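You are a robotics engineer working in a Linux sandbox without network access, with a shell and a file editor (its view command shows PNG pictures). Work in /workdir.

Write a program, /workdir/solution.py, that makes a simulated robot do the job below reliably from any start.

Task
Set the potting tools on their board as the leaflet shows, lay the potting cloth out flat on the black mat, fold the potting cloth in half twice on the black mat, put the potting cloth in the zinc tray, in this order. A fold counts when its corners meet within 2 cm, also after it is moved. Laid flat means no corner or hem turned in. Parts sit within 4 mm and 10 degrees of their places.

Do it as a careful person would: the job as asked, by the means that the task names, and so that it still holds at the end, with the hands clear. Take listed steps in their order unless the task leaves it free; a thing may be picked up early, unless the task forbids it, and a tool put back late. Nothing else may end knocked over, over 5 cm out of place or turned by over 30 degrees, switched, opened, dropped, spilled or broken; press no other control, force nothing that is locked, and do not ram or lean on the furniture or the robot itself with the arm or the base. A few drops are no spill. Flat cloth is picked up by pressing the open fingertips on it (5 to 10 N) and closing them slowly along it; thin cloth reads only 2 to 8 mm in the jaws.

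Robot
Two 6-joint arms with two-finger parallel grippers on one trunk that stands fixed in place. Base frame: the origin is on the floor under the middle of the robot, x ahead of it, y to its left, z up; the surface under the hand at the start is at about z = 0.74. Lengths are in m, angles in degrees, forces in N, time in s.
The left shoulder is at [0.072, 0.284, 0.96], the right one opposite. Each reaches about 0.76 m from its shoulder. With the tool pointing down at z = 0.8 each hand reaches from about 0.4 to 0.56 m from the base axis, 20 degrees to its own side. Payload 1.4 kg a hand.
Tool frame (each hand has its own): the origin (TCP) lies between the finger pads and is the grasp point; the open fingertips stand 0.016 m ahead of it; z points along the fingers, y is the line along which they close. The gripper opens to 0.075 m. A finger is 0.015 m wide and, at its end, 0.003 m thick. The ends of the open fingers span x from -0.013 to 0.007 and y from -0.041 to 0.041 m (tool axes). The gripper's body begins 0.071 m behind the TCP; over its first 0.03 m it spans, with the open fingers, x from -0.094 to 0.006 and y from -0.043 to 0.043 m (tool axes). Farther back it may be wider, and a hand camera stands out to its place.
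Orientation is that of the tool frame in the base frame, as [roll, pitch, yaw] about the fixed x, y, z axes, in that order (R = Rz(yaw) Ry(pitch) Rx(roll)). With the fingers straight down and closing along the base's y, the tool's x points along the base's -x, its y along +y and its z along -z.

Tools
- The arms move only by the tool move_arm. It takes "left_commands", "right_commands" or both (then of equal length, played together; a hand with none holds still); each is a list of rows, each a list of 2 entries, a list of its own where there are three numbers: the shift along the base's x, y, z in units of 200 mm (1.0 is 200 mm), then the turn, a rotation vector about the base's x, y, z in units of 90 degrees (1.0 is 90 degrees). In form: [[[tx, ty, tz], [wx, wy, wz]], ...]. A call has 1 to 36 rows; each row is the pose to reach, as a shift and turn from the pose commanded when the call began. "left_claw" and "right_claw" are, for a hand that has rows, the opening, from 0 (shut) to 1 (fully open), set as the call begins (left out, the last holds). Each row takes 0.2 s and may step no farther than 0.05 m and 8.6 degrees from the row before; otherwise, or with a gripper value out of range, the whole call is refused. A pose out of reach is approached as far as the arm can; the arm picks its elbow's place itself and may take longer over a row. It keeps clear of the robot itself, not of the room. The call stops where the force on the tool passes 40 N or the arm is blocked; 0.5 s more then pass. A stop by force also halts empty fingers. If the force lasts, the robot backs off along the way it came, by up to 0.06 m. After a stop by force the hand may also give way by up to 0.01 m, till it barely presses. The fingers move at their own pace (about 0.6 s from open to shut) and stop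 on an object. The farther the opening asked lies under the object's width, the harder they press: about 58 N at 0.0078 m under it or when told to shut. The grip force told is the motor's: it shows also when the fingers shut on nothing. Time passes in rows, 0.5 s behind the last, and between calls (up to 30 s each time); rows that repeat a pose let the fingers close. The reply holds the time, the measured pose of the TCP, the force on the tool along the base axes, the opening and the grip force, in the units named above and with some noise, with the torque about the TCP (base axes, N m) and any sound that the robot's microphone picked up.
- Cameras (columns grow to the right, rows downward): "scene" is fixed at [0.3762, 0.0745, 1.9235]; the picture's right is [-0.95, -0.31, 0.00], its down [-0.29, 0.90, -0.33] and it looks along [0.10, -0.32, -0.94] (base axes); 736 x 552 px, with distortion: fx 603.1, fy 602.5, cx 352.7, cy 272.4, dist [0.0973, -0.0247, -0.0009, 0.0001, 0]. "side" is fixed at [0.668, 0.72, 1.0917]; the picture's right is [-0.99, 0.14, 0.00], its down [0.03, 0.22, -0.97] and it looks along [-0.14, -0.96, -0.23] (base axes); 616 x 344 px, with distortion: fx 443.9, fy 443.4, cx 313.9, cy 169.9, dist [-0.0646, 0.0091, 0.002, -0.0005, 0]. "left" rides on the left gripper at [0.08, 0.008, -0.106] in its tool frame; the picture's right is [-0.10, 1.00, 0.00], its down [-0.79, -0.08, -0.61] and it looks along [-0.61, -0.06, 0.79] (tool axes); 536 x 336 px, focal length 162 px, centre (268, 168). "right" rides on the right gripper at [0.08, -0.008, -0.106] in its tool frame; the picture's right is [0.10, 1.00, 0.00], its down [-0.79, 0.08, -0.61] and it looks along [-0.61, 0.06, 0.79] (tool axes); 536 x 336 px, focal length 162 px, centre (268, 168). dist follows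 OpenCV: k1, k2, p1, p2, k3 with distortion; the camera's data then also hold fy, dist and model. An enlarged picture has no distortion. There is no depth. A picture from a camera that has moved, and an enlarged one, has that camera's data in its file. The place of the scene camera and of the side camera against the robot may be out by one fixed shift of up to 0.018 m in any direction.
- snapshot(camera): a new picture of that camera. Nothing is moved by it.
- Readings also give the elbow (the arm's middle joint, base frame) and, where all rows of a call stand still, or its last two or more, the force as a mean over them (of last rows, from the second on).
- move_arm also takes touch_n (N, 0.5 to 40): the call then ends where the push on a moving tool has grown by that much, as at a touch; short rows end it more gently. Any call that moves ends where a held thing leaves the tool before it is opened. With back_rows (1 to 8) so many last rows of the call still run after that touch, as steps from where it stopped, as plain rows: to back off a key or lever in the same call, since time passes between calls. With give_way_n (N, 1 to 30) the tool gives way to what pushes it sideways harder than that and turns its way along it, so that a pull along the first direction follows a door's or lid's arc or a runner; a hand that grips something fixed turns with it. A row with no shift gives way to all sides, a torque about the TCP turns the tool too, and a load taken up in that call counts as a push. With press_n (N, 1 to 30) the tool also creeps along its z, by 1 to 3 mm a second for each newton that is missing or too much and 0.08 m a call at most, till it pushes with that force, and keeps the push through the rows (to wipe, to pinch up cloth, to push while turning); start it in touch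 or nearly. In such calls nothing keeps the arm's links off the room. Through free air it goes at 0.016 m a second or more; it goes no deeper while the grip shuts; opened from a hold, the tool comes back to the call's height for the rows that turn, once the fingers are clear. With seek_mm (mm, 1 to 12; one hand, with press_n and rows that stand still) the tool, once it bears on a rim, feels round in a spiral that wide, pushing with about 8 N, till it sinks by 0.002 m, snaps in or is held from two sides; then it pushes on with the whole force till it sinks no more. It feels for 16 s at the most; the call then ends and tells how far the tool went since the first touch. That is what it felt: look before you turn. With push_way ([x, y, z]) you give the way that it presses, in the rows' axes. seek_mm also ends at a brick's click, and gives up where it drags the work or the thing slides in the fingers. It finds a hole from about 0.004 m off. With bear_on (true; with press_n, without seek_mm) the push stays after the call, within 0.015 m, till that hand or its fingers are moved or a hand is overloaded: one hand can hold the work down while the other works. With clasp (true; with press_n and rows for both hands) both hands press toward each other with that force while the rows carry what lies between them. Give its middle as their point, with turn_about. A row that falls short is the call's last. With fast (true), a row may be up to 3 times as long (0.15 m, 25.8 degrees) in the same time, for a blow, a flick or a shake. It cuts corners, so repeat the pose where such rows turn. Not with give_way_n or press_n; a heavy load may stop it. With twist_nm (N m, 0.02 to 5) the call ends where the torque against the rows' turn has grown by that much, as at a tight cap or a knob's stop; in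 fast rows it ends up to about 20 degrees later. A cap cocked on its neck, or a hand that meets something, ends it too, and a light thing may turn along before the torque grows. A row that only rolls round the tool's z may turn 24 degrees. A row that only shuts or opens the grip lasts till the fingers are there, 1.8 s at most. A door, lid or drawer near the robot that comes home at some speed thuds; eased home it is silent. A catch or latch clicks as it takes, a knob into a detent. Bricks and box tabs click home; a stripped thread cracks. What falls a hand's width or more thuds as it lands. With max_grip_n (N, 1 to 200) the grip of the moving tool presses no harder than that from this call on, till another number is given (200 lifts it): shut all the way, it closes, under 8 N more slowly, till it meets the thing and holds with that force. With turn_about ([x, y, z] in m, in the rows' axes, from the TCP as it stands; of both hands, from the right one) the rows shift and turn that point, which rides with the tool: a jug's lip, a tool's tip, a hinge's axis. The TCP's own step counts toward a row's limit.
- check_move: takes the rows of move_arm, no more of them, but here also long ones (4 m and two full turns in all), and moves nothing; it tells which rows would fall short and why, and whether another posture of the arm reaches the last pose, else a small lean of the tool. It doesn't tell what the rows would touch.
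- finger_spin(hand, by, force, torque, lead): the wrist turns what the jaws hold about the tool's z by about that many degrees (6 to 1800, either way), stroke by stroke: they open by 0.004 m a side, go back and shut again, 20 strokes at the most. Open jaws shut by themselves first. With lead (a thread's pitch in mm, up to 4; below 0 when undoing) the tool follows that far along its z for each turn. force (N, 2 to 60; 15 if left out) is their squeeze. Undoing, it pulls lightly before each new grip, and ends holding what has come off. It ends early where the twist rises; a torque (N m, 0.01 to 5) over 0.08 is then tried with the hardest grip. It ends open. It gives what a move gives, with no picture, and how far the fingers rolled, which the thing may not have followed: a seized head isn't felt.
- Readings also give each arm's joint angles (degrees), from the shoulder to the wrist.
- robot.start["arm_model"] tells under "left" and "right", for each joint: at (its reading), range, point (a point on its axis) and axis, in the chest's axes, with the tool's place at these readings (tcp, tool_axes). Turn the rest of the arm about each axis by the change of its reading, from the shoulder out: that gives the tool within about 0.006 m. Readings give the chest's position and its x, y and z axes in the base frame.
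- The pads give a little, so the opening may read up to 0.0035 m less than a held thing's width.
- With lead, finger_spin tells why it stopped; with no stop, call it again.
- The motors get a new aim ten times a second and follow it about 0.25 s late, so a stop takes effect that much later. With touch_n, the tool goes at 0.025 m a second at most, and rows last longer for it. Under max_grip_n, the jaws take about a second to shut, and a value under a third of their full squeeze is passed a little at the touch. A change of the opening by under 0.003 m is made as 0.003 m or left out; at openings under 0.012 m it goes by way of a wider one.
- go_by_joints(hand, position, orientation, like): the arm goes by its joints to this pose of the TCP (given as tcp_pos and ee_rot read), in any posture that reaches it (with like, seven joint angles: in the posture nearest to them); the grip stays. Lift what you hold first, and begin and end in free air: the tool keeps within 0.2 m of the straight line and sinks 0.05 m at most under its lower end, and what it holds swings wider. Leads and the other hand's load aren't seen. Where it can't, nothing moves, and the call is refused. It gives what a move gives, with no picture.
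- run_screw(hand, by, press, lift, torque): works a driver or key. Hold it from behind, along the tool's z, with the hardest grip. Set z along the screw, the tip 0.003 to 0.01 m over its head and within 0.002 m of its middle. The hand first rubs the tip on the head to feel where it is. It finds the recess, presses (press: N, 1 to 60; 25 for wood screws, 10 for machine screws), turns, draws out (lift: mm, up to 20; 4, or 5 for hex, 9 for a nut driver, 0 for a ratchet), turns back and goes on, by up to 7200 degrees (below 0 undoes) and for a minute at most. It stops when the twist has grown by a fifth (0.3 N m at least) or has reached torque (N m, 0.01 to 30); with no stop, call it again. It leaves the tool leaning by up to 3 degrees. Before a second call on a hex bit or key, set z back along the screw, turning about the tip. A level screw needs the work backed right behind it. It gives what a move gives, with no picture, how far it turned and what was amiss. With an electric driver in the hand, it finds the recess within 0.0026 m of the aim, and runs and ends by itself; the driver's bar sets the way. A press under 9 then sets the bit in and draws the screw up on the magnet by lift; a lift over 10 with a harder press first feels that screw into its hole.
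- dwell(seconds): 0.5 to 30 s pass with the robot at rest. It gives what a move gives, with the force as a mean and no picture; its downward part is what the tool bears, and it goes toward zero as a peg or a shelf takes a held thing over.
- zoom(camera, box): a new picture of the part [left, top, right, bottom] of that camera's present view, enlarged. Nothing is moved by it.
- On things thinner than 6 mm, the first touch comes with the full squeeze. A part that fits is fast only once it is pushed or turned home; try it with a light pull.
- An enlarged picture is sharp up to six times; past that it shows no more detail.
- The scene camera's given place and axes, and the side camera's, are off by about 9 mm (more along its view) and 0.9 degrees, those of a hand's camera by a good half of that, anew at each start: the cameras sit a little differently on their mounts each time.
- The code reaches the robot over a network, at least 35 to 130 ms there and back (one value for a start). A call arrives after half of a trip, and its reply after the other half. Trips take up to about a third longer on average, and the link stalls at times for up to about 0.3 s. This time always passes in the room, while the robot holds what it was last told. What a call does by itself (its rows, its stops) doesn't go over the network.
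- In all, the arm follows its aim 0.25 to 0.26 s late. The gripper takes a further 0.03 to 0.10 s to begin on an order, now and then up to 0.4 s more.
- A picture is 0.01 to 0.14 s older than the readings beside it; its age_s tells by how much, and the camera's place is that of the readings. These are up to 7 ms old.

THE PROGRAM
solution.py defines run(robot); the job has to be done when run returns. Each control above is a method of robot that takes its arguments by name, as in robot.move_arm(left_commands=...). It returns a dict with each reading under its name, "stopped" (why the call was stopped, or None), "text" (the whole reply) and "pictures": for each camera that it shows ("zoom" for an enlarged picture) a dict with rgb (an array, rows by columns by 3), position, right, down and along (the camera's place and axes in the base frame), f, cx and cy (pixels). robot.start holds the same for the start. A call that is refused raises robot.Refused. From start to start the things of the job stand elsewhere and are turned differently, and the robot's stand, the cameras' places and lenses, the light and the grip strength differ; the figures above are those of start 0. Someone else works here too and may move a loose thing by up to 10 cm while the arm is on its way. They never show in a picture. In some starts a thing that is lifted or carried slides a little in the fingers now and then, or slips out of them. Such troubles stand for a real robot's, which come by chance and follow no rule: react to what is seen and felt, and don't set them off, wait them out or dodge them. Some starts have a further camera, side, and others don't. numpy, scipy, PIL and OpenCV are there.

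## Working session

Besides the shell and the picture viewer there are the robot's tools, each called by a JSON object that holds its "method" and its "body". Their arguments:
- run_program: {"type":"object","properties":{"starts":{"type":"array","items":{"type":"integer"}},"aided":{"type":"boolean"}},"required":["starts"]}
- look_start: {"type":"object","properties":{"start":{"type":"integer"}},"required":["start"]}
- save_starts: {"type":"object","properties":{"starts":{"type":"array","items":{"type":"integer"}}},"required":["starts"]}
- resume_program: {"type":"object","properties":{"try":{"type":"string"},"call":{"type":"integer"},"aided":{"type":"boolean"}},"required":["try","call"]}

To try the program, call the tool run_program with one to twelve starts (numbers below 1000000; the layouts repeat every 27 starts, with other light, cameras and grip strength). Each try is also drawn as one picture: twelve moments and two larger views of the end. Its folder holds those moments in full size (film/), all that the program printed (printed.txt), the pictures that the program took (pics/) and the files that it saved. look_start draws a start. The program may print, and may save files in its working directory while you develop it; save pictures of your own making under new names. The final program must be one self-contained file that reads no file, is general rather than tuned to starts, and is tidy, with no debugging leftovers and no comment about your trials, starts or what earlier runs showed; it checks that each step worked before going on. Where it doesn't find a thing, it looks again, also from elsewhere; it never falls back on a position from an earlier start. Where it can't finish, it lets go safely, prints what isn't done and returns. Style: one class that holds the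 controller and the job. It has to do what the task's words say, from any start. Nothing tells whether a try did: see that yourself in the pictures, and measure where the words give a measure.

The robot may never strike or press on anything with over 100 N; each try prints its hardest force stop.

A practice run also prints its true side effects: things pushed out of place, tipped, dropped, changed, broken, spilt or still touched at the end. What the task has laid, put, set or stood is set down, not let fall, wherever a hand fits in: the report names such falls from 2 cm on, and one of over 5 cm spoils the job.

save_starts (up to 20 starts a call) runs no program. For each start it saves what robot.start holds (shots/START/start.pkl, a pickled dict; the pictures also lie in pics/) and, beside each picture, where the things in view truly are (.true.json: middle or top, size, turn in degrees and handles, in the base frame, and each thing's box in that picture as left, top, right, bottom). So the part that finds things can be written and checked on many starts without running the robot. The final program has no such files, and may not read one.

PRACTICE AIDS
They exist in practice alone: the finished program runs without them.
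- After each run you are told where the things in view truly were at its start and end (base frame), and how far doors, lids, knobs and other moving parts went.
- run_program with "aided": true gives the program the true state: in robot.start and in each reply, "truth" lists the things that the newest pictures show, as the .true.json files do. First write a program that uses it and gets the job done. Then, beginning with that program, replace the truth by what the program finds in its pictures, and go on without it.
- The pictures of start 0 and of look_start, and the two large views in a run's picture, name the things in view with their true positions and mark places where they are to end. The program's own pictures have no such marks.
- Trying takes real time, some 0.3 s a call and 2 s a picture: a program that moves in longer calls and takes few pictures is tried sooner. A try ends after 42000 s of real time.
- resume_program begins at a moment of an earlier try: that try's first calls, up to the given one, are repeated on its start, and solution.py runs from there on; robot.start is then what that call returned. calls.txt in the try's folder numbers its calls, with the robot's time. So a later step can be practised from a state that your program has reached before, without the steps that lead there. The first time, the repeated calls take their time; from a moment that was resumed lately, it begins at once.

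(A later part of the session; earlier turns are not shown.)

View /workdir/tmp/m.png

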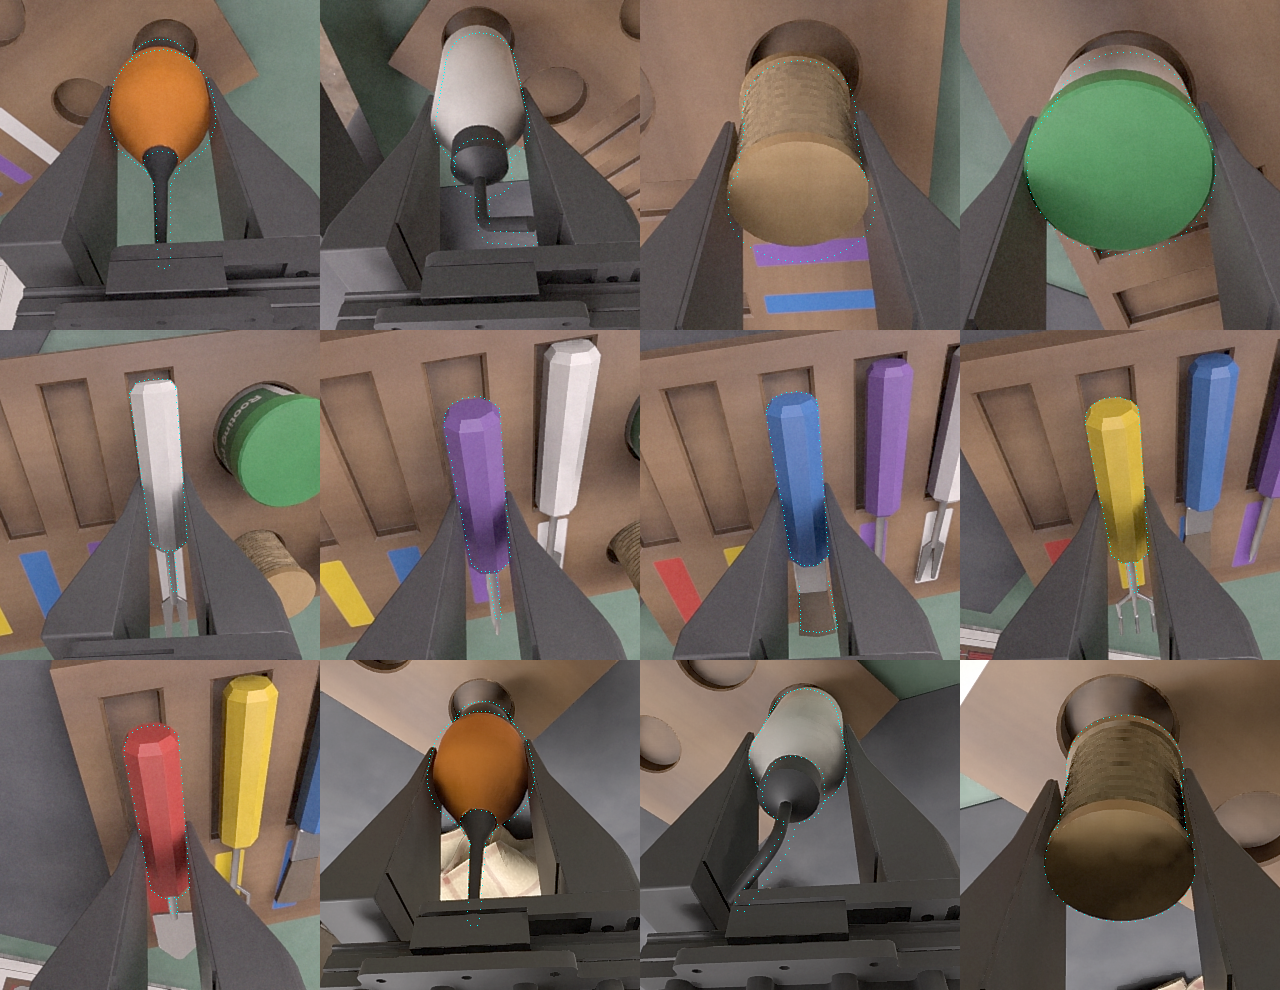

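```bash
cd /workdir && cat > st.py <<'E'
import re,glob,sys,numpy as np,collections
np.set_printoptions(precision=2,suppress=True,linewidth=170)
S=collections.defaultdict(list);run=sys.argv[1]
for f in sorted(glob.glob('runs/%s_*/dev.txt'%run)):
    it=None
    for l in open(f):
        m=re.match(r'MOVE (\w+ \w+) (\w+) ?(\w+)?',l)
        if m: it=m[1].split()[1];kind=m[3]
        n=[float(x) for x in re.findall(r'-?\d+\.?\d*',l)]
        w=l.split()
        if w[0]=='seek' and len(n)>=7 and n[6]<20: S['seek',w[2],'true' if max(map(abs,n[2:4]))<14 else 'false'].append(n[:2])
        if w[0]=='look' and len(n)>=10 and n[9]<20: S['look',it,''].append(n[:2])
        if w[0]=='grip': S['grip',it,''].append([n[0]*1e3]+n[1:4])
        if w[0]=='down': S['down',it if kind=='seat' and it in('blower','bottle','spool','tub') else 'tool' if kind=='seat' else '',kind].append(n[:3])
        if w[0]=='above': S['above','',''].append(n[:3])
        if w[0]=='seat': S['seat','',''].append(n[:8])
        if w[0]=='sits' and n[-1]<45 and abs(n[-4])<20: S['sits',it,''].append(n[:8])
for k in sorted(S):
    if len(sys.argv)>2 and k[0] not in sys.argv[2:]: continue
    a=np.array(S[k]);print(*k,len(a),'min',a.min(0),'med',np.median(a,0),'max',a.max(0))
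E
python3 st.py 031; grep -h "^MOVE\|LOST\|stop" runs/031_start16/dev.txt | cut -c1-100 | tail -14
```

```text
above   75 min [-4.6 -3.2 -6. ] med [ 0.2 -0.1 -0.2] max [3.9 3.2 6.4]
down  relay 26 min [-4.7 -4.5 -5.8] med [-1.55 -0.85  0.25] max [ 3.1  4.2 10.3]
down blower seat 3 min [-2.6  0.  -4.4] med [-0.2  0.2 -3.7] max [ 0.6  0.6 -2.2]
down bottle seat 4 min [-2.1 -0.5 -2.6] med [-0.75 -0.15 -1.3 ] max [0.5 2.1 8.6]
down spool seat 3 min [-2.6 -0.1 -3.1] med [-1.3  1.1 -3.1] max [1.8 1.7 7.5]
down tool seat 36 min [-4.9 -2.9 -4.6] med [-1.   -0.55 -1.4 ] max [2.3 2.7 3. ]
down tub seat 3 min [-3.  -1.6 -3.7] med [-2.4 -1.1 -3.5] max [-1.1  2.5  2.7]
grip blower  6 min [43.2 -2.4 -1.1 -0.7] med [43.65  0.85 -0.4   0.05] max [44.2  1.7  2.4  1.9]
grip bottle  6 min [40.8 -1.4 -0.1 -4.1] med [41.1 -0.6  0.8 -0.5] max [41.9  0.9  4.2  0.9]
grip brush  17 min [17.   0.  -1.  -2.8] med [17.4  1.3  0.4 -2. ] max [17.9  3.   2.7  0.9]
grip dibber  8 min [17.2  0.3 -4.5 -5.5] med [17.3   1.35  0.05 -1.05] max [17.4  3.3  1.7  0.7]
grip fork  13 min [16.9 -5.  -3.9 -3.6] med [17.2 -0.7 -2.5 -0.2] max [17.4  2.1  1.4  0.8]
grip rake  6 min [17.   0.2 -2.3 -2.2] med [17.2   0.8  -0.15 -0.85] max [17.4  1.9  2.9  0.2]
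grip spade  7 min [16.8 -1.7 -2.4 -3.3] med [17.3  1.2 -0.2 -1.1] max [17.4  1.7  0.9  0.3]
grip spool  4 min [35.1  0.6 -1.6 -0.4] med [35.45  1.25 -0.75 -0.35] max [36.   3.2  1.5  1.2]
grip tub  6 min [48.  -2.5 -0.7 -0.6] med [48.25  0.5   0.6   0.35] max [48.7  2.6  1.4  1.3]
look blower  6 min [0.89 0.63] med [0.95 0.77] max [1.14 1.  ]
look bottle  6 min [0.67 0.66] med [0.8  0.76] max [0.96 0.81]
look brush  17 min [0.52 0.45] med [0.71 0.69] max [0.81 0.82]
look dibber  7 min [0.81 0.7 ] med [0.86 0.79] max [0.99 0.89]
look fork  13 min [0.46 0.52] med [0.63 0.62] max [0.95 0.91]
look rake  6 min [0.83 0.78] med [0.95 0.9 ] max [1.   0.94]
look spade  7 min [0.9 0.8] med [0.96 0.9 ] max [1.03 0.94]
look spool  5 min [1.07 0.73] med [1.12 0.81] max [1.13 0.9 ]
look tub  6 min [0.88 0.56] med [0.93 0.83] max [0.99 0.93]
seat   96 min [ 0.73 62.   -0.4  -0.1  -0.4  -3.2  -2.9  -1.6 ] med [  0.97 234.5   -0.1    0.2    0.1   -1.8    1.7    1.3 ] max [  1.  421.    0.2   0.4   0.8   1.7   6.1   3.4]
seek blower true 3 min [0.67 0.79] med [0.92 0.92] max [1.01 1.  ]
seek bottle true 13 min [0.58 0.72] med [0.76 0.87] max [0.77 0.94]
seek brush true 63 min [0.42 0.43] med [0.64 0.59] max [0.83 0.83]
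seek dibber true 41 min [0.58 0.48] med [0.74 0.7 ] max [0.77 0.93]
seek fork false 2 min [0.5  0.38] med [0.5  0.39] max [0.5 0.4]
seek fork true 51 min [0.51 0.48] med [0.78 0.69] max [0.9  0.83]
seek rake true 59 min [0.66 0.43] med [0.8  0.79] max [0.85 0.85]
seek spade true 63 min [0.66 0.6 ] med [0.82 0.78] max [0.84 0.88]
seek spool false 178 min [0.02 0.  ] med [0.37 0.22] max [0.58 0.47]
seek spool true 36 min [0.43 0.84] med [0.47 0.94] max [1.03 0.97]
seek tub true 27 min [0.77 0.78] med [0.86 0.97] max [0.9  0.99]
sits blower  2 min [ 0.92  0.79 -0.8  -0.   -0.7   0.    0.2  -0.3 ] med [ 0.92  0.79  1.4   0.1  -0.45  0.    0.25 -0.15] max [ 0.92  0.79  3.6   0.2  -0.2   0.    0.3   0.  ]
sits bottle  3 min [ 0.89  0.7   0.   -0.9  -0.4  -0.5  -0.3  -0.2 ] med [ 0.95  0.73  0.8   1.   -0.3   0.    1.    0.2 ] max [1.01 0.83 1.9  1.6  0.1  0.4  1.1  0.7 ]
sits brush  14 min [  0.64   0.51  -8.7    1.9  -10.6   -0.5   -1.    -0.6 ] med [ 0.73  0.64 -4.7   4.   -8.3   0.05  0.7   0.  ] max [ 0.9  0.8  5.   6.2 -0.7  0.1  0.8  5.9]
sits dibber  4 min [ 0.94  0.68 -7.4   1.   -9.6  -0.3   0.1  -0.3 ] med [ 0.95  0.77 -1.65  3.05 -4.4  -0.05  0.2  -0.2 ] max [ 1.02  0.91  2.4   4.9  -2.5   0.1   0.6   0.4 ]
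sits fork  10 min [ 0.46  0.49 -8.4   1.3  -6.   -0.3  -0.4  -2.  ] med [ 0.54  0.54 -7.    3.15 -3.75  0.   -0.25 -0.2 ] max [ 1.    0.87  1.8   4.2  -2.    0.1   0.1   0.1 ]
sits rake  3 min [ 0.99  0.7  -1.5   2.8  -2.   -0.3  -0.   -0.3 ] med [ 1.04  0.88 -1.    2.9  -1.8   0.1   0.   -0.2 ] max [ 1.05  0.94  1.1   2.9  -1.4   0.2   0.7   0.  ]
sits spade  4 min [ 0.67  0.73 -3.2  -0.6  -5.4  -0.3  -0.2  -1.2 ] med [ 0.98  0.78  0.45  1.55 -3.    0.    0.2  -0.05] max [ 1.04  0.95 11.9   3.   -2.5   0.2   0.4   1.5 ]
sits spool  2 min [ 0.73  0.69  0.   -0.9  -3.5  -0.9  -0.4  -0.  ] med [ 0.77  0.69  1.2  -0.25 -3.05 -0.45 -0.05  0.1 ] max [ 0.8  0.7  2.4  0.4 -2.6 -0.   0.3  0.2]
sits tub  3 min [ 0.96  0.61  1.6  -0.8  -5.5  -1.1  -0.4   0.1 ] med [ 1.01  0.72  2.1   0.1  -3.6  -0.6   0.1   0.2 ] max [ 1.11  0.98  3.9   1.5  -1.7   0.1   0.6   0.3 ]
MOVE powder tub right relay cost 2.7 lean -0 h 0.816 to [ 0.3  -0.02] t 309
MOVE powder tub left seat cost 0.3 lean -14 h 0.817 to [0.3  0.29] t 340
MOVE white fork right relay cost 4.6 lean 8 h 0.828 to [ 0.27 -0.02] t 389
MOVE white fork left seat cost 1.7 lean -8 h 0.828 to [0.34 0.25] t 422
MOVE purple dibber right relay cost 4.2 lean -0 h 0.800 to [ 0.27 -0.17] t 468
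MOVE purple dibber right seat cost 1.8 lean 32 h 0.801 to [0.37 0.22] t 499
MOVE purple dibber left seat cost 2.0 lean 8 h 0.801 to [0.37 0.22] t 544
MOVE blue brush right relay cost 4.4 lean 8 h 0.882 to [0.27 0.1 ] t 577
MOVE blue brush left seat cost 1.3 lean -0 h 0.800 to [0.4  0.19] t 610
MOVE yellow rake right relay cost 4.6 lean 16 h 0.801 to [ 0.27 -0.05] t 656
MOVE yellow rake left seat cost 1.6 lean 8 h 0.828 to [0.42 0.16] t 687
MOVE red spade right relay cost 4.3 lean -0 h 0.827 to [ 0.3  -0.17] t 731
MOVE red spade right seat cost 2.0 lean 32 h 0.828 to [0.45 0.14] t 762
MOVE red spade left seat cost 2.1 lean 8 h 0.801 to [0.45 0.13] t 803
```

```bash
cd /workdir && grep CHECK runs/031_start*/dev.txt; sed -n 60,63p runs/031_start16/calls.txt | cut -c1-200; cat > exp/i2.py <<'E'
def run(robot):
    j=restore(robot);rng=np.random.default_rng(0);D=[]
    for h,p,yaw,lean in (('left',[.38,.2,.87],-.3,0),('right',[.55,-.3,.88],.3,.4),('left',[.3,.45,.9],1.2,-.2)):
        T=pose(hand_axes(yaw,lean),p);j.travel(h,T,still=2);q0=j.motor_angles(h);log(h,np.degrees(j.band[h]*friction_load(q0)))
        aim=j.aim[h].copy()
        def go(aim,still=1):
            goals=[{h:aim}]*(1+still);rows,a=j.next_rows(goals,1);j.reading=j.robot.move_arm(**{h+'_commands':rows[h]});j.aim.update(a);return j.motor_angles(h)
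        band=j.band[h]*friction_load(q0)
        for s in (1,-1):
            aim=j.motor_angles(h)+s*(band+.02)*[1,1,-1,1,1,1];q=go(aim);j.reading=j.robot.dwell(seconds=1);q2=j.motor_angles(h)
            log(' lag',np.degrees(aim-q).round(2),'creep',np.degrees(q2-q).round(2))
            M=[]
            for k in range(10):
                aim=aim+s*np.radians(.12)*np.array([1,1,-1,1,1,1]);q=go(aim);M.append(np.abs(np.degrees(aim-q)))
            for x in np.array(M).T[:4]: log('   ',(x*100).round().astype(int))
            M=[]
            for k in range(5):
                aim=aim+s*np.radians(.8)*np.array([1,1,-1,1,1,1]);q=go(aim);M.append(np.abs(np.degrees(aim-q)))
            log('   big',*(np.array(M).T*100).round().astype(int)[:4])
        j.aim_lost[h]=True;j.park()
E
./mk.sh clib ilib i2
```

```text
runs/031_start1/dev.txt:CHECKPOINT  call 46 clock 93.0
runs/031_start1/dev.txt:CHECKPOINT  call 440 clock 590.6
runs/031_start1/dev.txt:CHECKPOINT  call 1382 clock 1549.8
runs/031_start16/dev.txt:CHECKPOINT  call 45 clock 83.5
runs/031_start16/dev.txt:CHECKPOINT  call 254 clock 389.2
runs/031_start16/dev.txt:CHECKPOINT  call 581 clock 838.0
runs/031_start9/dev.txt:CHECKPOINT  call 45 clock 77.1
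runs/031_start9/dev.txt:CHECKPOINT  call 367 clock 356.9
runs/031_start9/dev.txt:CHECKPOINT  call 848 clock 904.7
60 104.2 s move_arm
61 104.2 s zoom
62 105.5 s move_arm
63 106.4 s move_arm
```

{"method": "resume_program", "body": {"try": "031_start16", "call": 45}}

```text
start 16: the program ran to its end; ended at 211 s after 113 calls; force stops 0; side effects: none; picture: runs/032_start16/film.png
truly, at the start (base frame, m): tool board middle [0.379, 0.268, 0.751], turned 43.0 degrees; red mini spade middle [0.453, -0.461, 0.753], turned 154.0 degrees; yellow mini rake middle [0.383, -0.607, 0.754], turned 154.0 degrees; blue mini brush middle [0.479, -0.413, 0.753], turned 154.0 degrees; purple mini dibber middle [0.407, -0.558, 0.753], turned 154.0 degrees; white mini fork middle [0.429, -0.509, 0.753], turned 154.0 degrees; squeeze bottle middle [0.329, -0.418, 0.807], turned 64.0 degrees; air blower middle [0.362, -0.352, 0.8], turned 64.0 degrees; sealed powder tub middle [0.296, -0.485, 0.767], turned 64.0 degrees; twine spool middle [0.264, -0.551, 0.769], turned 64.0 degrees; potting cloth middle [0.444, -0.108, 0.768], its own corners [[0.386, 0.001, 0.75], [0.437, -0.094, 0.743], [0.509, -0.23, 0.746], [0.403, -0.024, 0.778]], 19% lying open; black mat top [0.386, -0.05, 0.742], turned -90.0 degrees; kit tray top [0.389, -0.489, 0.744], turned 64.0 degrees; zinc tray middle [0.389, -0.489, 0.748], turned 64.0 degrees
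truly, at the end (base frame, m): tool board middle [0.379, 0.268, 0.751], turned 43.0 degrees; red mini spade middle [0.453, -0.461, 0.753], turned 154.0 degrees; yellow mini rake middle [0.383, -0.607, 0.754], turned 154.0 degrees; blue mini brush middle [0.479, -0.413, 0.753], turned 154.0 degrees; purple mini dibber middle [0.407, -0.558, 0.753], turned 154.0 degrees; white mini fork middle [0.429, -0.509, 0.753], turned 154.0 degrees; squeeze bottle middle [0.329, -0.418, 0.807], turned 64.0 degrees; air blower middle [0.362, -0.352, 0.8], turned 64.0 degrees; sealed powder tub middle [0.296, -0.485, 0.767], turned 64.0 degrees; twine spool middle [0.264, -0.551, 0.769], turned 64.0 degrees; potting cloth middle [0.444, -0.108, 0.768], its own corners [[0.386, 0.001, 0.75], [0.437, -0.094, 0.743], [0.509, -0.23, 0.746], [0.403, -0.024, 0.778]], 19% lying open; black mat top [0.386, -0.05, 0.742], turned -90.0 degrees; kit tray top [0.389, -0.489, 0.744], turned 64.0 degrees
```

```bash
cd /workdir && cat $(ls -d runs/* | tail -1)/dev.txt
```

```text
restored /workdir/runs/031_start16/ck_45.pkl 0.0002828427124746811
left [0.05  1.12  0.607 0.519 0.727 0.576]
 lag [ 0.37  1.06 -1.08  0.94  0.58  0.59] creep [-0.02  0.04 -0.04  0.1  -0.01 -0.02]
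    [47 55 47 59 55 56 68 43 52 49]
    [118 128 122 136 124 102 114  88  98 111]
    [119 118 119 134 113  90 102  70  79  98]
    [94 84 81 94 63 63 75 33 42 59]
   big [41 34 27 24 33] [129 137 124 136 142] [108 136 140 137 140] [ 64  92 106  95  96]
 lag [-0.55 -1.17 -0.05 -0.21 -0.97 -0.56] creep [-0.14  0.   -0.   -0.06 -0.29 -0.04]
    [34 46 48 39 42 39 46 41 50 45]
    [126 138 146 137 143 141 131 125 138 152]
    [11 23 32 38 50 57 38 39 53 66]
    [18 30 40 30 47 42 45 38 39 59]
   big [41 30 48 31 30] [161 130 143 119 163] [ 98  70  82  38 113] [ 91  67  81  47 108]
right [0.222 1.104 0.678 0.482 0.767 0.613]
 lag [ 0.15  1.09 -0.7   0.6   0.54  0.56] creep [-0.01  0.07 -0.12  0.13  0.06  0.08]
    [27 39 26 32 37 42 27 41 45 50]
    [117 129 112 126 140 152 120 132 147 165]
    [ 75  86  71  87 106 118 105 117 133 161]
    [ 62  72  36  50  69  82  59  71  86 108]
   big [12 35 29 28 24] [139 116 159 142 126] [117  88 143 140 110] [ 73  50 102  89  84]
 lag [-0.33 -1.71  0.66 -0.91 -0.66 -0.57] creep [-0.02 -0.12  0.2  -0.38 -0.07 -0.  ]
    [41 52 51 53 50 55 48 61 57 59]
    [174 170 173 186 188 204 209 158 157 166]
    [61 34 34 47 53 71 79 24  3  8]
    [67 39 39 50 60 74 82 20 14 16]
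   big [37 50 55 50 43] [175 183 178 183 174] [59 80 82 75 61] [66 69 76 71 72]
left [0.05  1.056 0.607 0.519 0.727 0.576]
 lag [ 0.4   0.82 -0.83  0.63  0.63  0.59] creep [ 0.03 -0.   -0.02  0.07  0.08  0.03]
    [49 61 22 33 45 46 58 56 37 41]
    [ 94 106  97 111  83  95 107 125 107 123]
    [ 93 105  68  82  69  81  93 115  95 104]
    [68 80 48 61 43 56 68 86 73 77]
   big [32 30 21 27 27] [118 112 107 100  95] [102  94 113  87  69] [81 72 86 59 70]
 lag [-0.49 -1.15  0.45 -0.61 -0.71 -0.69] creep [-0.01  0.    0.01 -0.07 -0.08 -0.01]
    [60 65 46 59 67 33 45 47 45 51]
    [127 141 112 126 133 135 147 161 136 141]
    [56 71 38 52 58 51 63 77 69 61]
    [66 80 47 60 65 62 74 85 69 68]
   big [35 30 58 39 42] [108 133 135 144 120] [45 56 79 67 56] [61 66 66 75 60]
```

```bash
cd /workdir && cat > /tmp/x.py <<'E'
__name__='x';exec(open('/workdir/pv.py').read())
ims=[]
for r,it in (('031_start16','white fork'),('031_start9','white fork'),('031_start1','twine spool')):
    f=[f for f in sorted(glob.glob('runs/%s/p_*board.pkl'%r)) if pickle.load(open(f,'rb'))['item']==it][1]
    d=getp(f);res=.0005;im=ortho(d.cam,d.P,-.1,.1,-.185,.185,res).copy();im=np.clip(255*(im/255.)**.7,0,255).astype(np.uint8)
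    px=lambda p:np.stack([(p[...,0]+.1)/res-.5,(.185-p[...,1])/res-.5],-1)
    for k in KIT:
        if k.upright: a=np.linspace(0,6.28,24);r_={'air blower':.0175,'squeeze bottle':.021,'twine spool':.019,'powder tub':.024}[k.name]+.0015;dots(im,px(k.seat[:2,3]+r_*np.c_[np.cos(a),np.sin(a)]))
        else: dots(im,px(box_outline(k.seat[:2,3],(.039,.009),.005)[0]))
    for e in TAG_EDGES: dots(im,px(e.points),(0,255,0))
    dots(im,px(box_outline((0,0),BOARD_HALF,.005)[0]),(0,255,0));ims.append(im)
save('/workdir/tmp/m.png',np.hstack(ims))
E
python3 /tmp/x.py; awk '/MOVE purple dibber right seat/{f=1} /===== purple/{f=0} f' runs/031_start16/dev.txt | grep -v seek | cut -c1-140
```

```text
MOVE purple dibber right seat cost 1.8 lean 32 h 0.801 to [0.37 0.22] t 499
   look right 0.99 0.88 [-2.4  0.3  1.3] err [0 2 1] -0 tilt 0
   grip right 0.0172 [[0.7, 1.7, 0.7], [-0.3, -0.0, 0.2]]
   in hand 0.88 0.62 [[5.0, -0.1, 5.3], [-0.0, 16.6, -0.0]] err [-4  1 -5] 2 tilt 7
   seat 0.83 198 [-0.1  0.2 -0.   0.5 -1.   2. ] sd [1.5 1.4 0.3]
   above [[1.0, 0.1, -0.8], [-0.0, -0.1, -0.2]]
   down [[-1.8, -0.7, -4.6], [-0.4, 0.4, -0.2]] [0.0, 0.2, 1.3]
   seat 0.73 199 [-0.1  0.2 -0.  -0.7 -0.3  3.3] sd [2.2 2.  0.4]
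   sits 0.83 0.71 [[12.1, 2.7, -4.5], [-0.0, -0.6, 0.3]] TRUE [ 0.7  0.9 -4.8] -0 tilt 45
   board share 0.94 [ 0.1 -0. ]
   tray score 1.94 [-0.  0.]
MOVE purple dibber left seat cost 2.0 lean 8 h 0.801 to [0.37 0.22] t 544
   look left 0.94 0.78 [ 1.2  4.4 -6.9] err [-3  4  3] 0 tilt 45
   grip left 0.0172 [[2.7, 1.7, -4.1], [-0.4, 0.6, 0.6]]
   in hand 0.93 0.69 [[0.9, -0.3, -3.0], [-0.0, 1.2, 0.6]] err [-6  3  4] -0 tilt 37
   seat 0.96 177 [-0.2  0.1 -0.2 -1.8 -0.7  0.9] sd [1.1 0.9 0.4]
   above [[0.0, 1.8, -0.1], [-0.0, 0.0, 0.3]]
   down [[-1.1, 1.8, -2.0], [0.0, 0.4, 0.4]] [-0.9, 0.7, 4.0]
   seat 0.90 197 [-0.1  0.1 -0.2 -1.4 -0.7  0.1] sd [1.1 0.9 0.7]
   sits 1.02 0.84 [[2.4, 3.3, -3.3], [-0.3, 0.2, -0.3]] TRUE [ 1.4  3.  -3.8] -0 tilt 37
```

View /workdir/tmp/m.png

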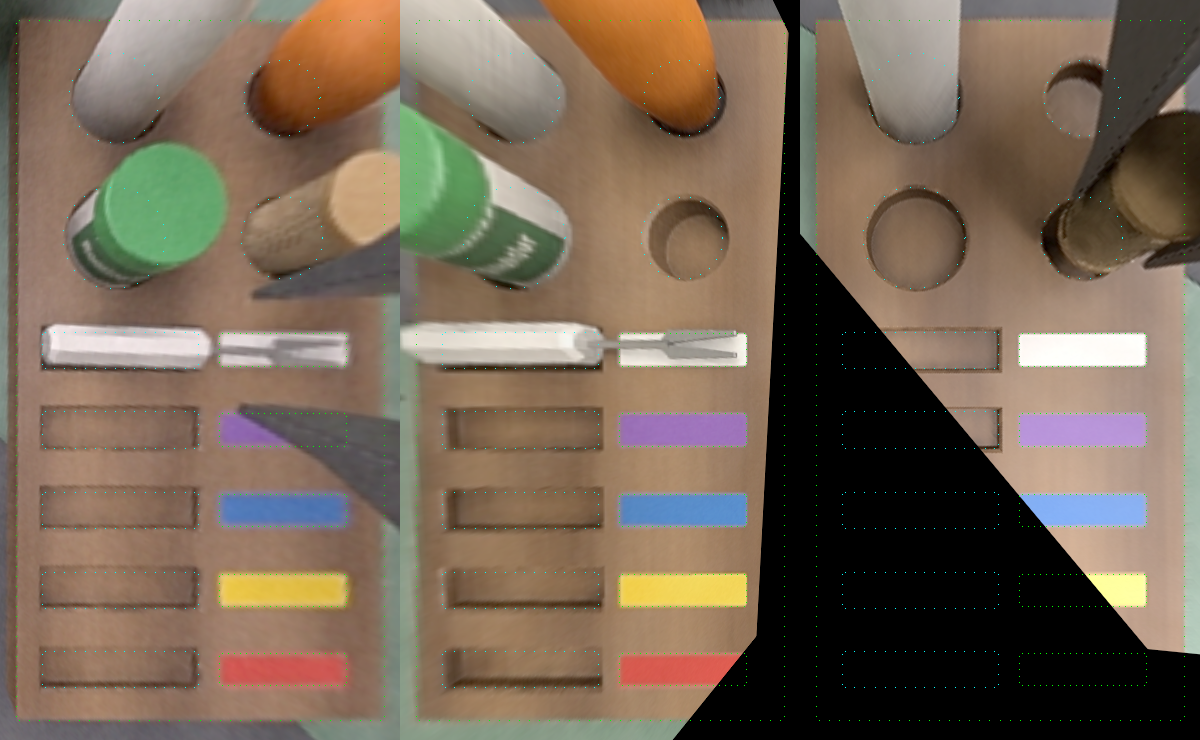

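```bash
cd /workdir && python3 - <<'E'
s=open('src/f_items.py').read()
s=s.replace("0.009, 0.005, -0.040, 0.061","0.012, 0.006, -0.040, 0.061").replace("[SLOT_X, TAGS[tag], 0.009","[SLOT_X, TAGS[tag] + 0.001, 0.009")
s=s.replace("[0, -8, 8, -15, 15, -22, 22]","[0, -7, 7, -13, 13, -18, 18]")
a=s.index("def match_item(");b=s.index("def seek_item(")
s=s[:a]+'''def match_item(cam, item, poses, steps, axes=np.eye(3), doubt=lambda poses: 0.0):
    """The pose where an item's outline shows best, less the doubt about it, sought in a lattice with these steps and refined."""
    steps, scores, best = np.array(steps), np.zeros(len(poses)), []
    kinds = np.unique(poses[:, :3, :3].round(1).reshape(-1, 9), axis=0, return_inverse=True)[1].ravel()
    for kind in range(kinds.max() + 1):
        alike = poses[kinds == kind]
        scores[kinds == kind] = outline_scores(cam, silhouette(cam, alike[len(alike) // 2], item, 0.007), alike, 0.6 * steps[3])
    scores -= doubt(poses)
    while len(best) < 8 and scores.max() > -9:
        best.append(poses[scores.argmax()])
        scores[np.linalg.norm(poses[:, :3, 3] - best[-1][:3, 3], axis=1) < steps[3] * (0.5 + 0.5 * len(best))] = -9
    for steps in (steps / 2, steps / 4):
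        trials = np.array([poses_round(T, axes, steps, steps) for T in best])
        scores = np.array([outline_scores(cam, silhouette(cam, T, item, 0.004), t, max(0.001, 0.7 * steps[3])) - doubt(t)
                           for T, t in zip(best, trials)])
        best = trials[np.arange(len(best)), scores.argmax(1)]
    return best[scores.max(1).argmax()]


def fit_item(cam, item, T, spread, axes=np.eye(3), start=None):
    """Fits an item's pose to a picture; the spread is of its turn and shift from T along the axes. Quality runs from 0 to 1."""
    def moved(v):
        return nudged(T, np.r_[axes @ v[:3], axes @ v[3:]])

    def views(v):
        return [(cam, moved(v), lambda: silhouette(cam, moved(v), item), None)]

    scale = 0.001 * cam.f[0] / apply(inverse(cam.T), T[:3, 3])[2]
    start = None if start is None else (pose_change(T, start)[::-1] @ axes).ravel()
    fit = fit_outlines(views, spread, [math.ceil(r * scale) for r in (1.6, 1, 0.6)], start, max(0.8, 0.4 * scale))
    fit.pose = moved(fit.v)
    fit.quality = (fit.share + outline_scores(cam, silhouette(cam, fit.pose, item), fit.pose[None], 0.0015)[0]) / 2
    return fit


def spot_item(cam, item, T, spread, axes=np.eye(3)):
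    """Seeks and fits an item round a pose; the spread is of its turn and shift along the axes."""
    def doubt(poses):
        turns = Rotation.from_matrix(poses[:, :3, :3] @ T[:3, :3].T).as_rotvec()
        return 0.02 * ((np.hstack([turns @ axes, (poses[:, :3, 3] - T[:3, 3]) @ axes]) / spread) ** 2).sum(1)

    spread, steps = np.array(spread), np.repeat([0.09, 0.003], 3)
    steps[spread < 0.4 * steps] = 0
    found = match_item(cam, item, poses_round(T, axes, 2.7 * spread, steps), steps, axes, doubt)
    return max((fit_item(cam, item, T, spread, axes, start) for start in (found, T)), key=lambda f: f.quality - doubt(f.pose[None])[0])


def squashed(item, closing, gap):
    """An item as it looks when jaws that close along this axis of its own have pressed it to their gap."""
    main, by = item.parts[0], min(0.0, (gap + 0.001) / item.width - 1)
    main = NS(colour=main.colour, points=main.points + by * np.outer(main.points @ closing, closing))
    return NS(**{**vars(item), "parts": [main] + item.parts[1:]})


'''+s[b:]
a=s.index("    T = match_item(cam, item, level_poses(");b=s.index("STAND_OFF, LIFT_Z")
s=s[:a]+'''    T = match_item(cam, item, level_poses(places, [heading(known[:, 0])] if item.upright else np.radians(np.arange(0, 180, 7.5))), steps)
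    return fit_item(cam, item, item.pointed(cam, fit_item(cam, item, T, spread).pose), spread)


'''+s[b:]
open('src/f_items.py','w').write(s)
E
cat > t30.py <<'E'
__name__='x';exec(open('/workdir/pv.py').read())
import collections
R=collections.defaultdict(list);GAP={'air blower':.0437,'squeeze bottle':.0411}
def level_axes(T):
    y=unit(T[:3,1]*[1,1,0]);return np.array([np.cross(y,UP),y,UP]).T
for f in sorted(glob.glob('runs/031*/p_*held.pkl')):
    d=getp(f);P=d.poses[d.item];T=d.tools[d.hand];it=squashed(d.it,P[:3,:3].T@T[:3,1],GAP.get(d.item,1));A=level_axes(T)
    if len(R[d.item])>=6: continue
    sp=[.005,.07,.008,.003,.0007,.005];t0=time.time()
    f0=spot_item(d.cam,it,P,sp,A);o=[f0.quality,*(f0.v[[1,3,5]]*[57.3,1e3,1e3])]
    for v in ([0,0,0,0,0,.009],[0,.17,0,0,0,.003],[0,0,0,.005,0,0]):
        Q=nudged(f0.pose,np.r_[A@v[:3],A@v[3:]]);g=spot_item(d.cam,it,Q,sp,A);c=(pose_change(f0.pose,g.pose)[::-1]@A).ravel();o+=list(c[[1,3,5]]*[57.3,1e3,1e3])
    R[d.item].append(o);lean=math.degrees(math.asin(-T[2,0]))
    print('%-8s %3.0f q%.2f'%(d.item.split()[1],lean,o[0]),*[np.round(o[i:i+3]).astype(int) for i in (1,4,7,10)])
E
python3 t30.py | sort | awk '{k=$1; if(n[k]++<5) print}'
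```

```text
blower     0 q0.58 [-1  1 -2] [0 0 0] [ 1  1 -1] [ 1  1 -1]
blower    -0 q0.78 [-1  0 -2] [0 0 0] [1 0 0] [0 0 0]
blower    -0 q0.83 [ 0 -2 -2] [0 0 0] [0 0 0] [0 0 0]
blower    -0 q0.83 [-1 -2  0] [0 0 0] [0 0 0] [0 0 0]
blower    24 q0.69 [0 1 0] [0 0 0] [2 1 0] [1 1 0]
bottle    -0 q0.73 [ 0  0 -1] [ 0 -1  1] [0 0 0] [ 0  0 -1]
bottle    -0 q0.75 [ 0 -4 -2] [0 0 0] [0 0 0] [ 0  1 -1]
bottle    12 q0.78 [-1 -1  2] [0 0 0] [0 0 0] [0 0 0]
bottle   -14 q0.57 [-2  0  1] [-1  0  1] [ 2 -1  0] [0 0 0]
bottle   -16 q0.44 [ 0 -1  0] [1 0 2] [ 2  1 -1] [ 2  1 -2]
brush      8 q0.52 [ 0 -1  0] [0 0 0] [3 1 1] [ 0  3 -2]
brush      8 q0.54 [-1 -1  0] [0 0 0] [0 0 0] [ 0  4 -2]
brush      8 q0.56 [-1 -1  0] [0 0 0] [0 0 0] [ 0  3 -2]
brush      8 q0.58 [-1  0  0] [0 0 0] [7 0 4] [ 0  3 -2]
brush      8 q0.59 [-1 -1 -1] [0 0 0] [0 0 0] [ 0  3 -2]
dibber     0 q0.80 [ 1 -1  0] [ 1 -1  1] [4 0 2] [ 3  4 -2]
dibber     7 q0.71 [ 1 -1  0] [-1 -1  2] [1 0 0] [ 0  2 -2]
dibber     8 q0.73 [-3 -1  4] [3 0 2] [ 4 -1  1] [2 1 0]
dibber     8 q0.89 [ 1 -1  2] [ 0 -1  1] [ 1 -1  1] [0 0 0]
dibber    -0 q0.86 [1 0 1] [1 0 1] [4 0 1] [0 0 0]
fork       0 q0.57 [ 1 -1  3] [0 0 1] [ 7 -1 -2] [0 0 0]
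fork       8 q0.52 [ 0 -4  4] [-1 -1  2] [ 6 -1 -2] [0 0 0]
fork      39 q0.29 [1 1 2] [-1  2 14] [5 1 3] [ 0  3 -1]
fork      39 q0.33 [ 1 -1  2] [-3  0 11] [5 0 3] [ 0  3 -1]
fork      39 q0.34 [ 0 -1  3] [ 0  0 12] [5 0 2] [ 0  3 -1]
rake       8 q0.93 [ 1 -1  1] [0 0 1] [ 1 -1  1] [0 0 0]
rake       8 q0.93 [1 0 3] [ 1 -1  1] [ 1 -1  1] [ 0  1 -1]
rake       8 q0.96 [0 0 3] [ 1 -1  1] [ 1 -1  1] [-1  1 -1]
rake      -0 q0.88 [2 0 2] [1 0 1] [2 0 1] [0 0 0]
rake      16 q0.91 [ 0 -1  1] [ 0 -1  1] [ 1 -1  1] [-1  1 -1]
spade      8 q0.96 [ 1 -1  1] [ 1 -1  1] [ 1 -1  1] [0 0 0]
spade     -0 q0.78 [2 0 1] [1 0 1] [2 0 1] [0 0 0]
spade     -0 q0.87 [1 0 1] [ 1 -1  2] [ 3 -1  2] [0 0 0]
spade     -0 q0.93 [0 0 3] [0 0 0] [1 0 1] [ 0  0 -1]
spade     16 q0.91 [ 0 -1  1] [ 0 -1  1] [ 4 -2  0] [ 0  3 -1]
spool      0 q0.29 [ 0 -3 -3] [ 4 -9  5] [12 -5  3] [ 1  2 -2]
spool      0 q0.73 [1 0 0] [0 0 0] [1 0 0] [0 0 0]
spool     -0 q0.87 [ 1  0 -5] [0 0 0] [3 1 0] [ 1  1 -1]
spool     -1 q0.95 [ 0 -1  1] [0 0 0] [ 1  1 -1] [ 1  1 -1]
spool     24 q0.66 [0 1 0] [0 0 0] [4 1 0] [1 1 0]
tub        0 q0.95 [ 1 -2  0] [0 0 0] [1 0 0] [0 0 0]
tub        1 q0.87 [0 1 0] [0 0 0] [ 3  2 -1] [1 1 0]
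tub       -0 q0.66 [0 0 2] [0 0 0] [1 0 0] [0 0 0]
tub       -0 q0.92 [ 0 -1  0] [0 0 0] [1 0 0] [0 0 0]
tub       24 q0.59 [0 1 0] [1 0 0] [4 0 1] [1 0 0]
```

```bash
cd /workdir && cat > /tmp/x.py <<'E'
__name__='x';exec(open('/workdir/pv.py').read())
import collections
C=pickle.load(open('tmp/scenecams.pkl','rb'));R=collections.defaultdict(list)
for i in range(40):
    if i%27 in (6,8,10,19): continue
    cam=camera_of(start(i)['pictures']['scene']);T=C[i];cam.T=T if isinstance(T,np.ndarray) else T[0];develop(cam,colour_gain(cam.rgb));t=truth(i)
    for it in KIT:
        if NAMES[it.name] not in t: continue
        P=true_item(it,t);p=it.parts[0].points
        if it.name in('twine spool','powder tub'): pts=np.array([[x,y,p[:,2].max()] for x in(-.006,0,.006) for y in(-.006,0,.006)])
        elif it.upright:
            e=unit(apply(inverse(P),cam.T[:3,3])*[1,1,0]);pts=np.array([e*.019+[0,0,z] for z in(-.002,0,.003,.006)])
        else: pts=np.array([[x,0,.009] for x in np.linspace(-.02,.02,7)])
        v=np.median(sample(cam.tones,project(cam,apply(P,pts))[None])[0],0);l=np.median(sample(likeness(cam,it.parts[0].colour),project(cam,apply(P,pts))[None]))
        R[it.name].append([*v,l,i])
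for it in KIT:
    a=np.array(R[it.name]);print(it.name,COLOURS[it.parts[0].colour][:3],len(a));print('   p10',np.percentile(a[:,:3],10,0).round(2),'p90',np.percentile(a[:,:3],90,0).round(2),'bad',[(int(x[4]),*x[:3].round(2).tolist()) for x in a if x[3]<.8][:7])
E
python3 /tmp/x.py
```

```text
air blower ((0.4, 1.3), (-2.2, -0.55), (3.0, 9.0)) 33
   p10 [ 0.61 -1.07  4.53] p90 [ 0.66 -0.87  4.85] bad []
squeeze bottle ((-0.1, 0.18), (-0.22, 0.14), (3.7, 9.0)) 33
   p10 [ 0.03 -0.06  5.01] p90 [ 0.06 -0.04  5.44] bad []
twine spool ((0.11, 0.42), (-0.75, -0.24), (3.0, 9.0)) 33
   p10 [ 0.22 -0.39  5.01] p90 [ 0.25 -0.31  5.16] bad []
powder tub ((-2.0, -0.33), (-1.6, -0.28), (2.8, 9.0)) 33
   p10 [-0.66 -0.57  4.99] p90 [-0.55 -0.48  5.17] bad []
white fork ((-0.1, 0.18), (-0.22, 0.12), (4.6, 9.0)) 33
   p10 [ 0.   -0.04  5.39] p90 [ 0.05 -0.02  5.52] bad []
purple dibber ((0.22, 0.9), (0.42, 1.4), (3.0, 9.0)) 33
   p10 [0.31 0.53 4.51] p90 [0.36 0.59 4.7 ] bad []
blue brush ((-1.4, -0.25), (0.25, 1.1), (3.2, 9.0)) 33
   p10 [-0.43  0.43  4.71] p90 [-0.34  0.48  4.86] bad []
yellow rake ((-0.1, 0.36), (-2.5, -0.55), (3.6, 9.0)) 33
   p10 [ 0.1  -1.13  5.2 ] p90 [ 0.21 -0.72  5.37] bad [(27, 0.04, -0.0, 4.12)]
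red spade ((0.65, 2.2), (-0.42, 0.2), (2.6, 5.1)) 33
   p10 [ 0.87 -0.08  4.32] p90 [ 0.98 -0.05  4.49] bad []
```

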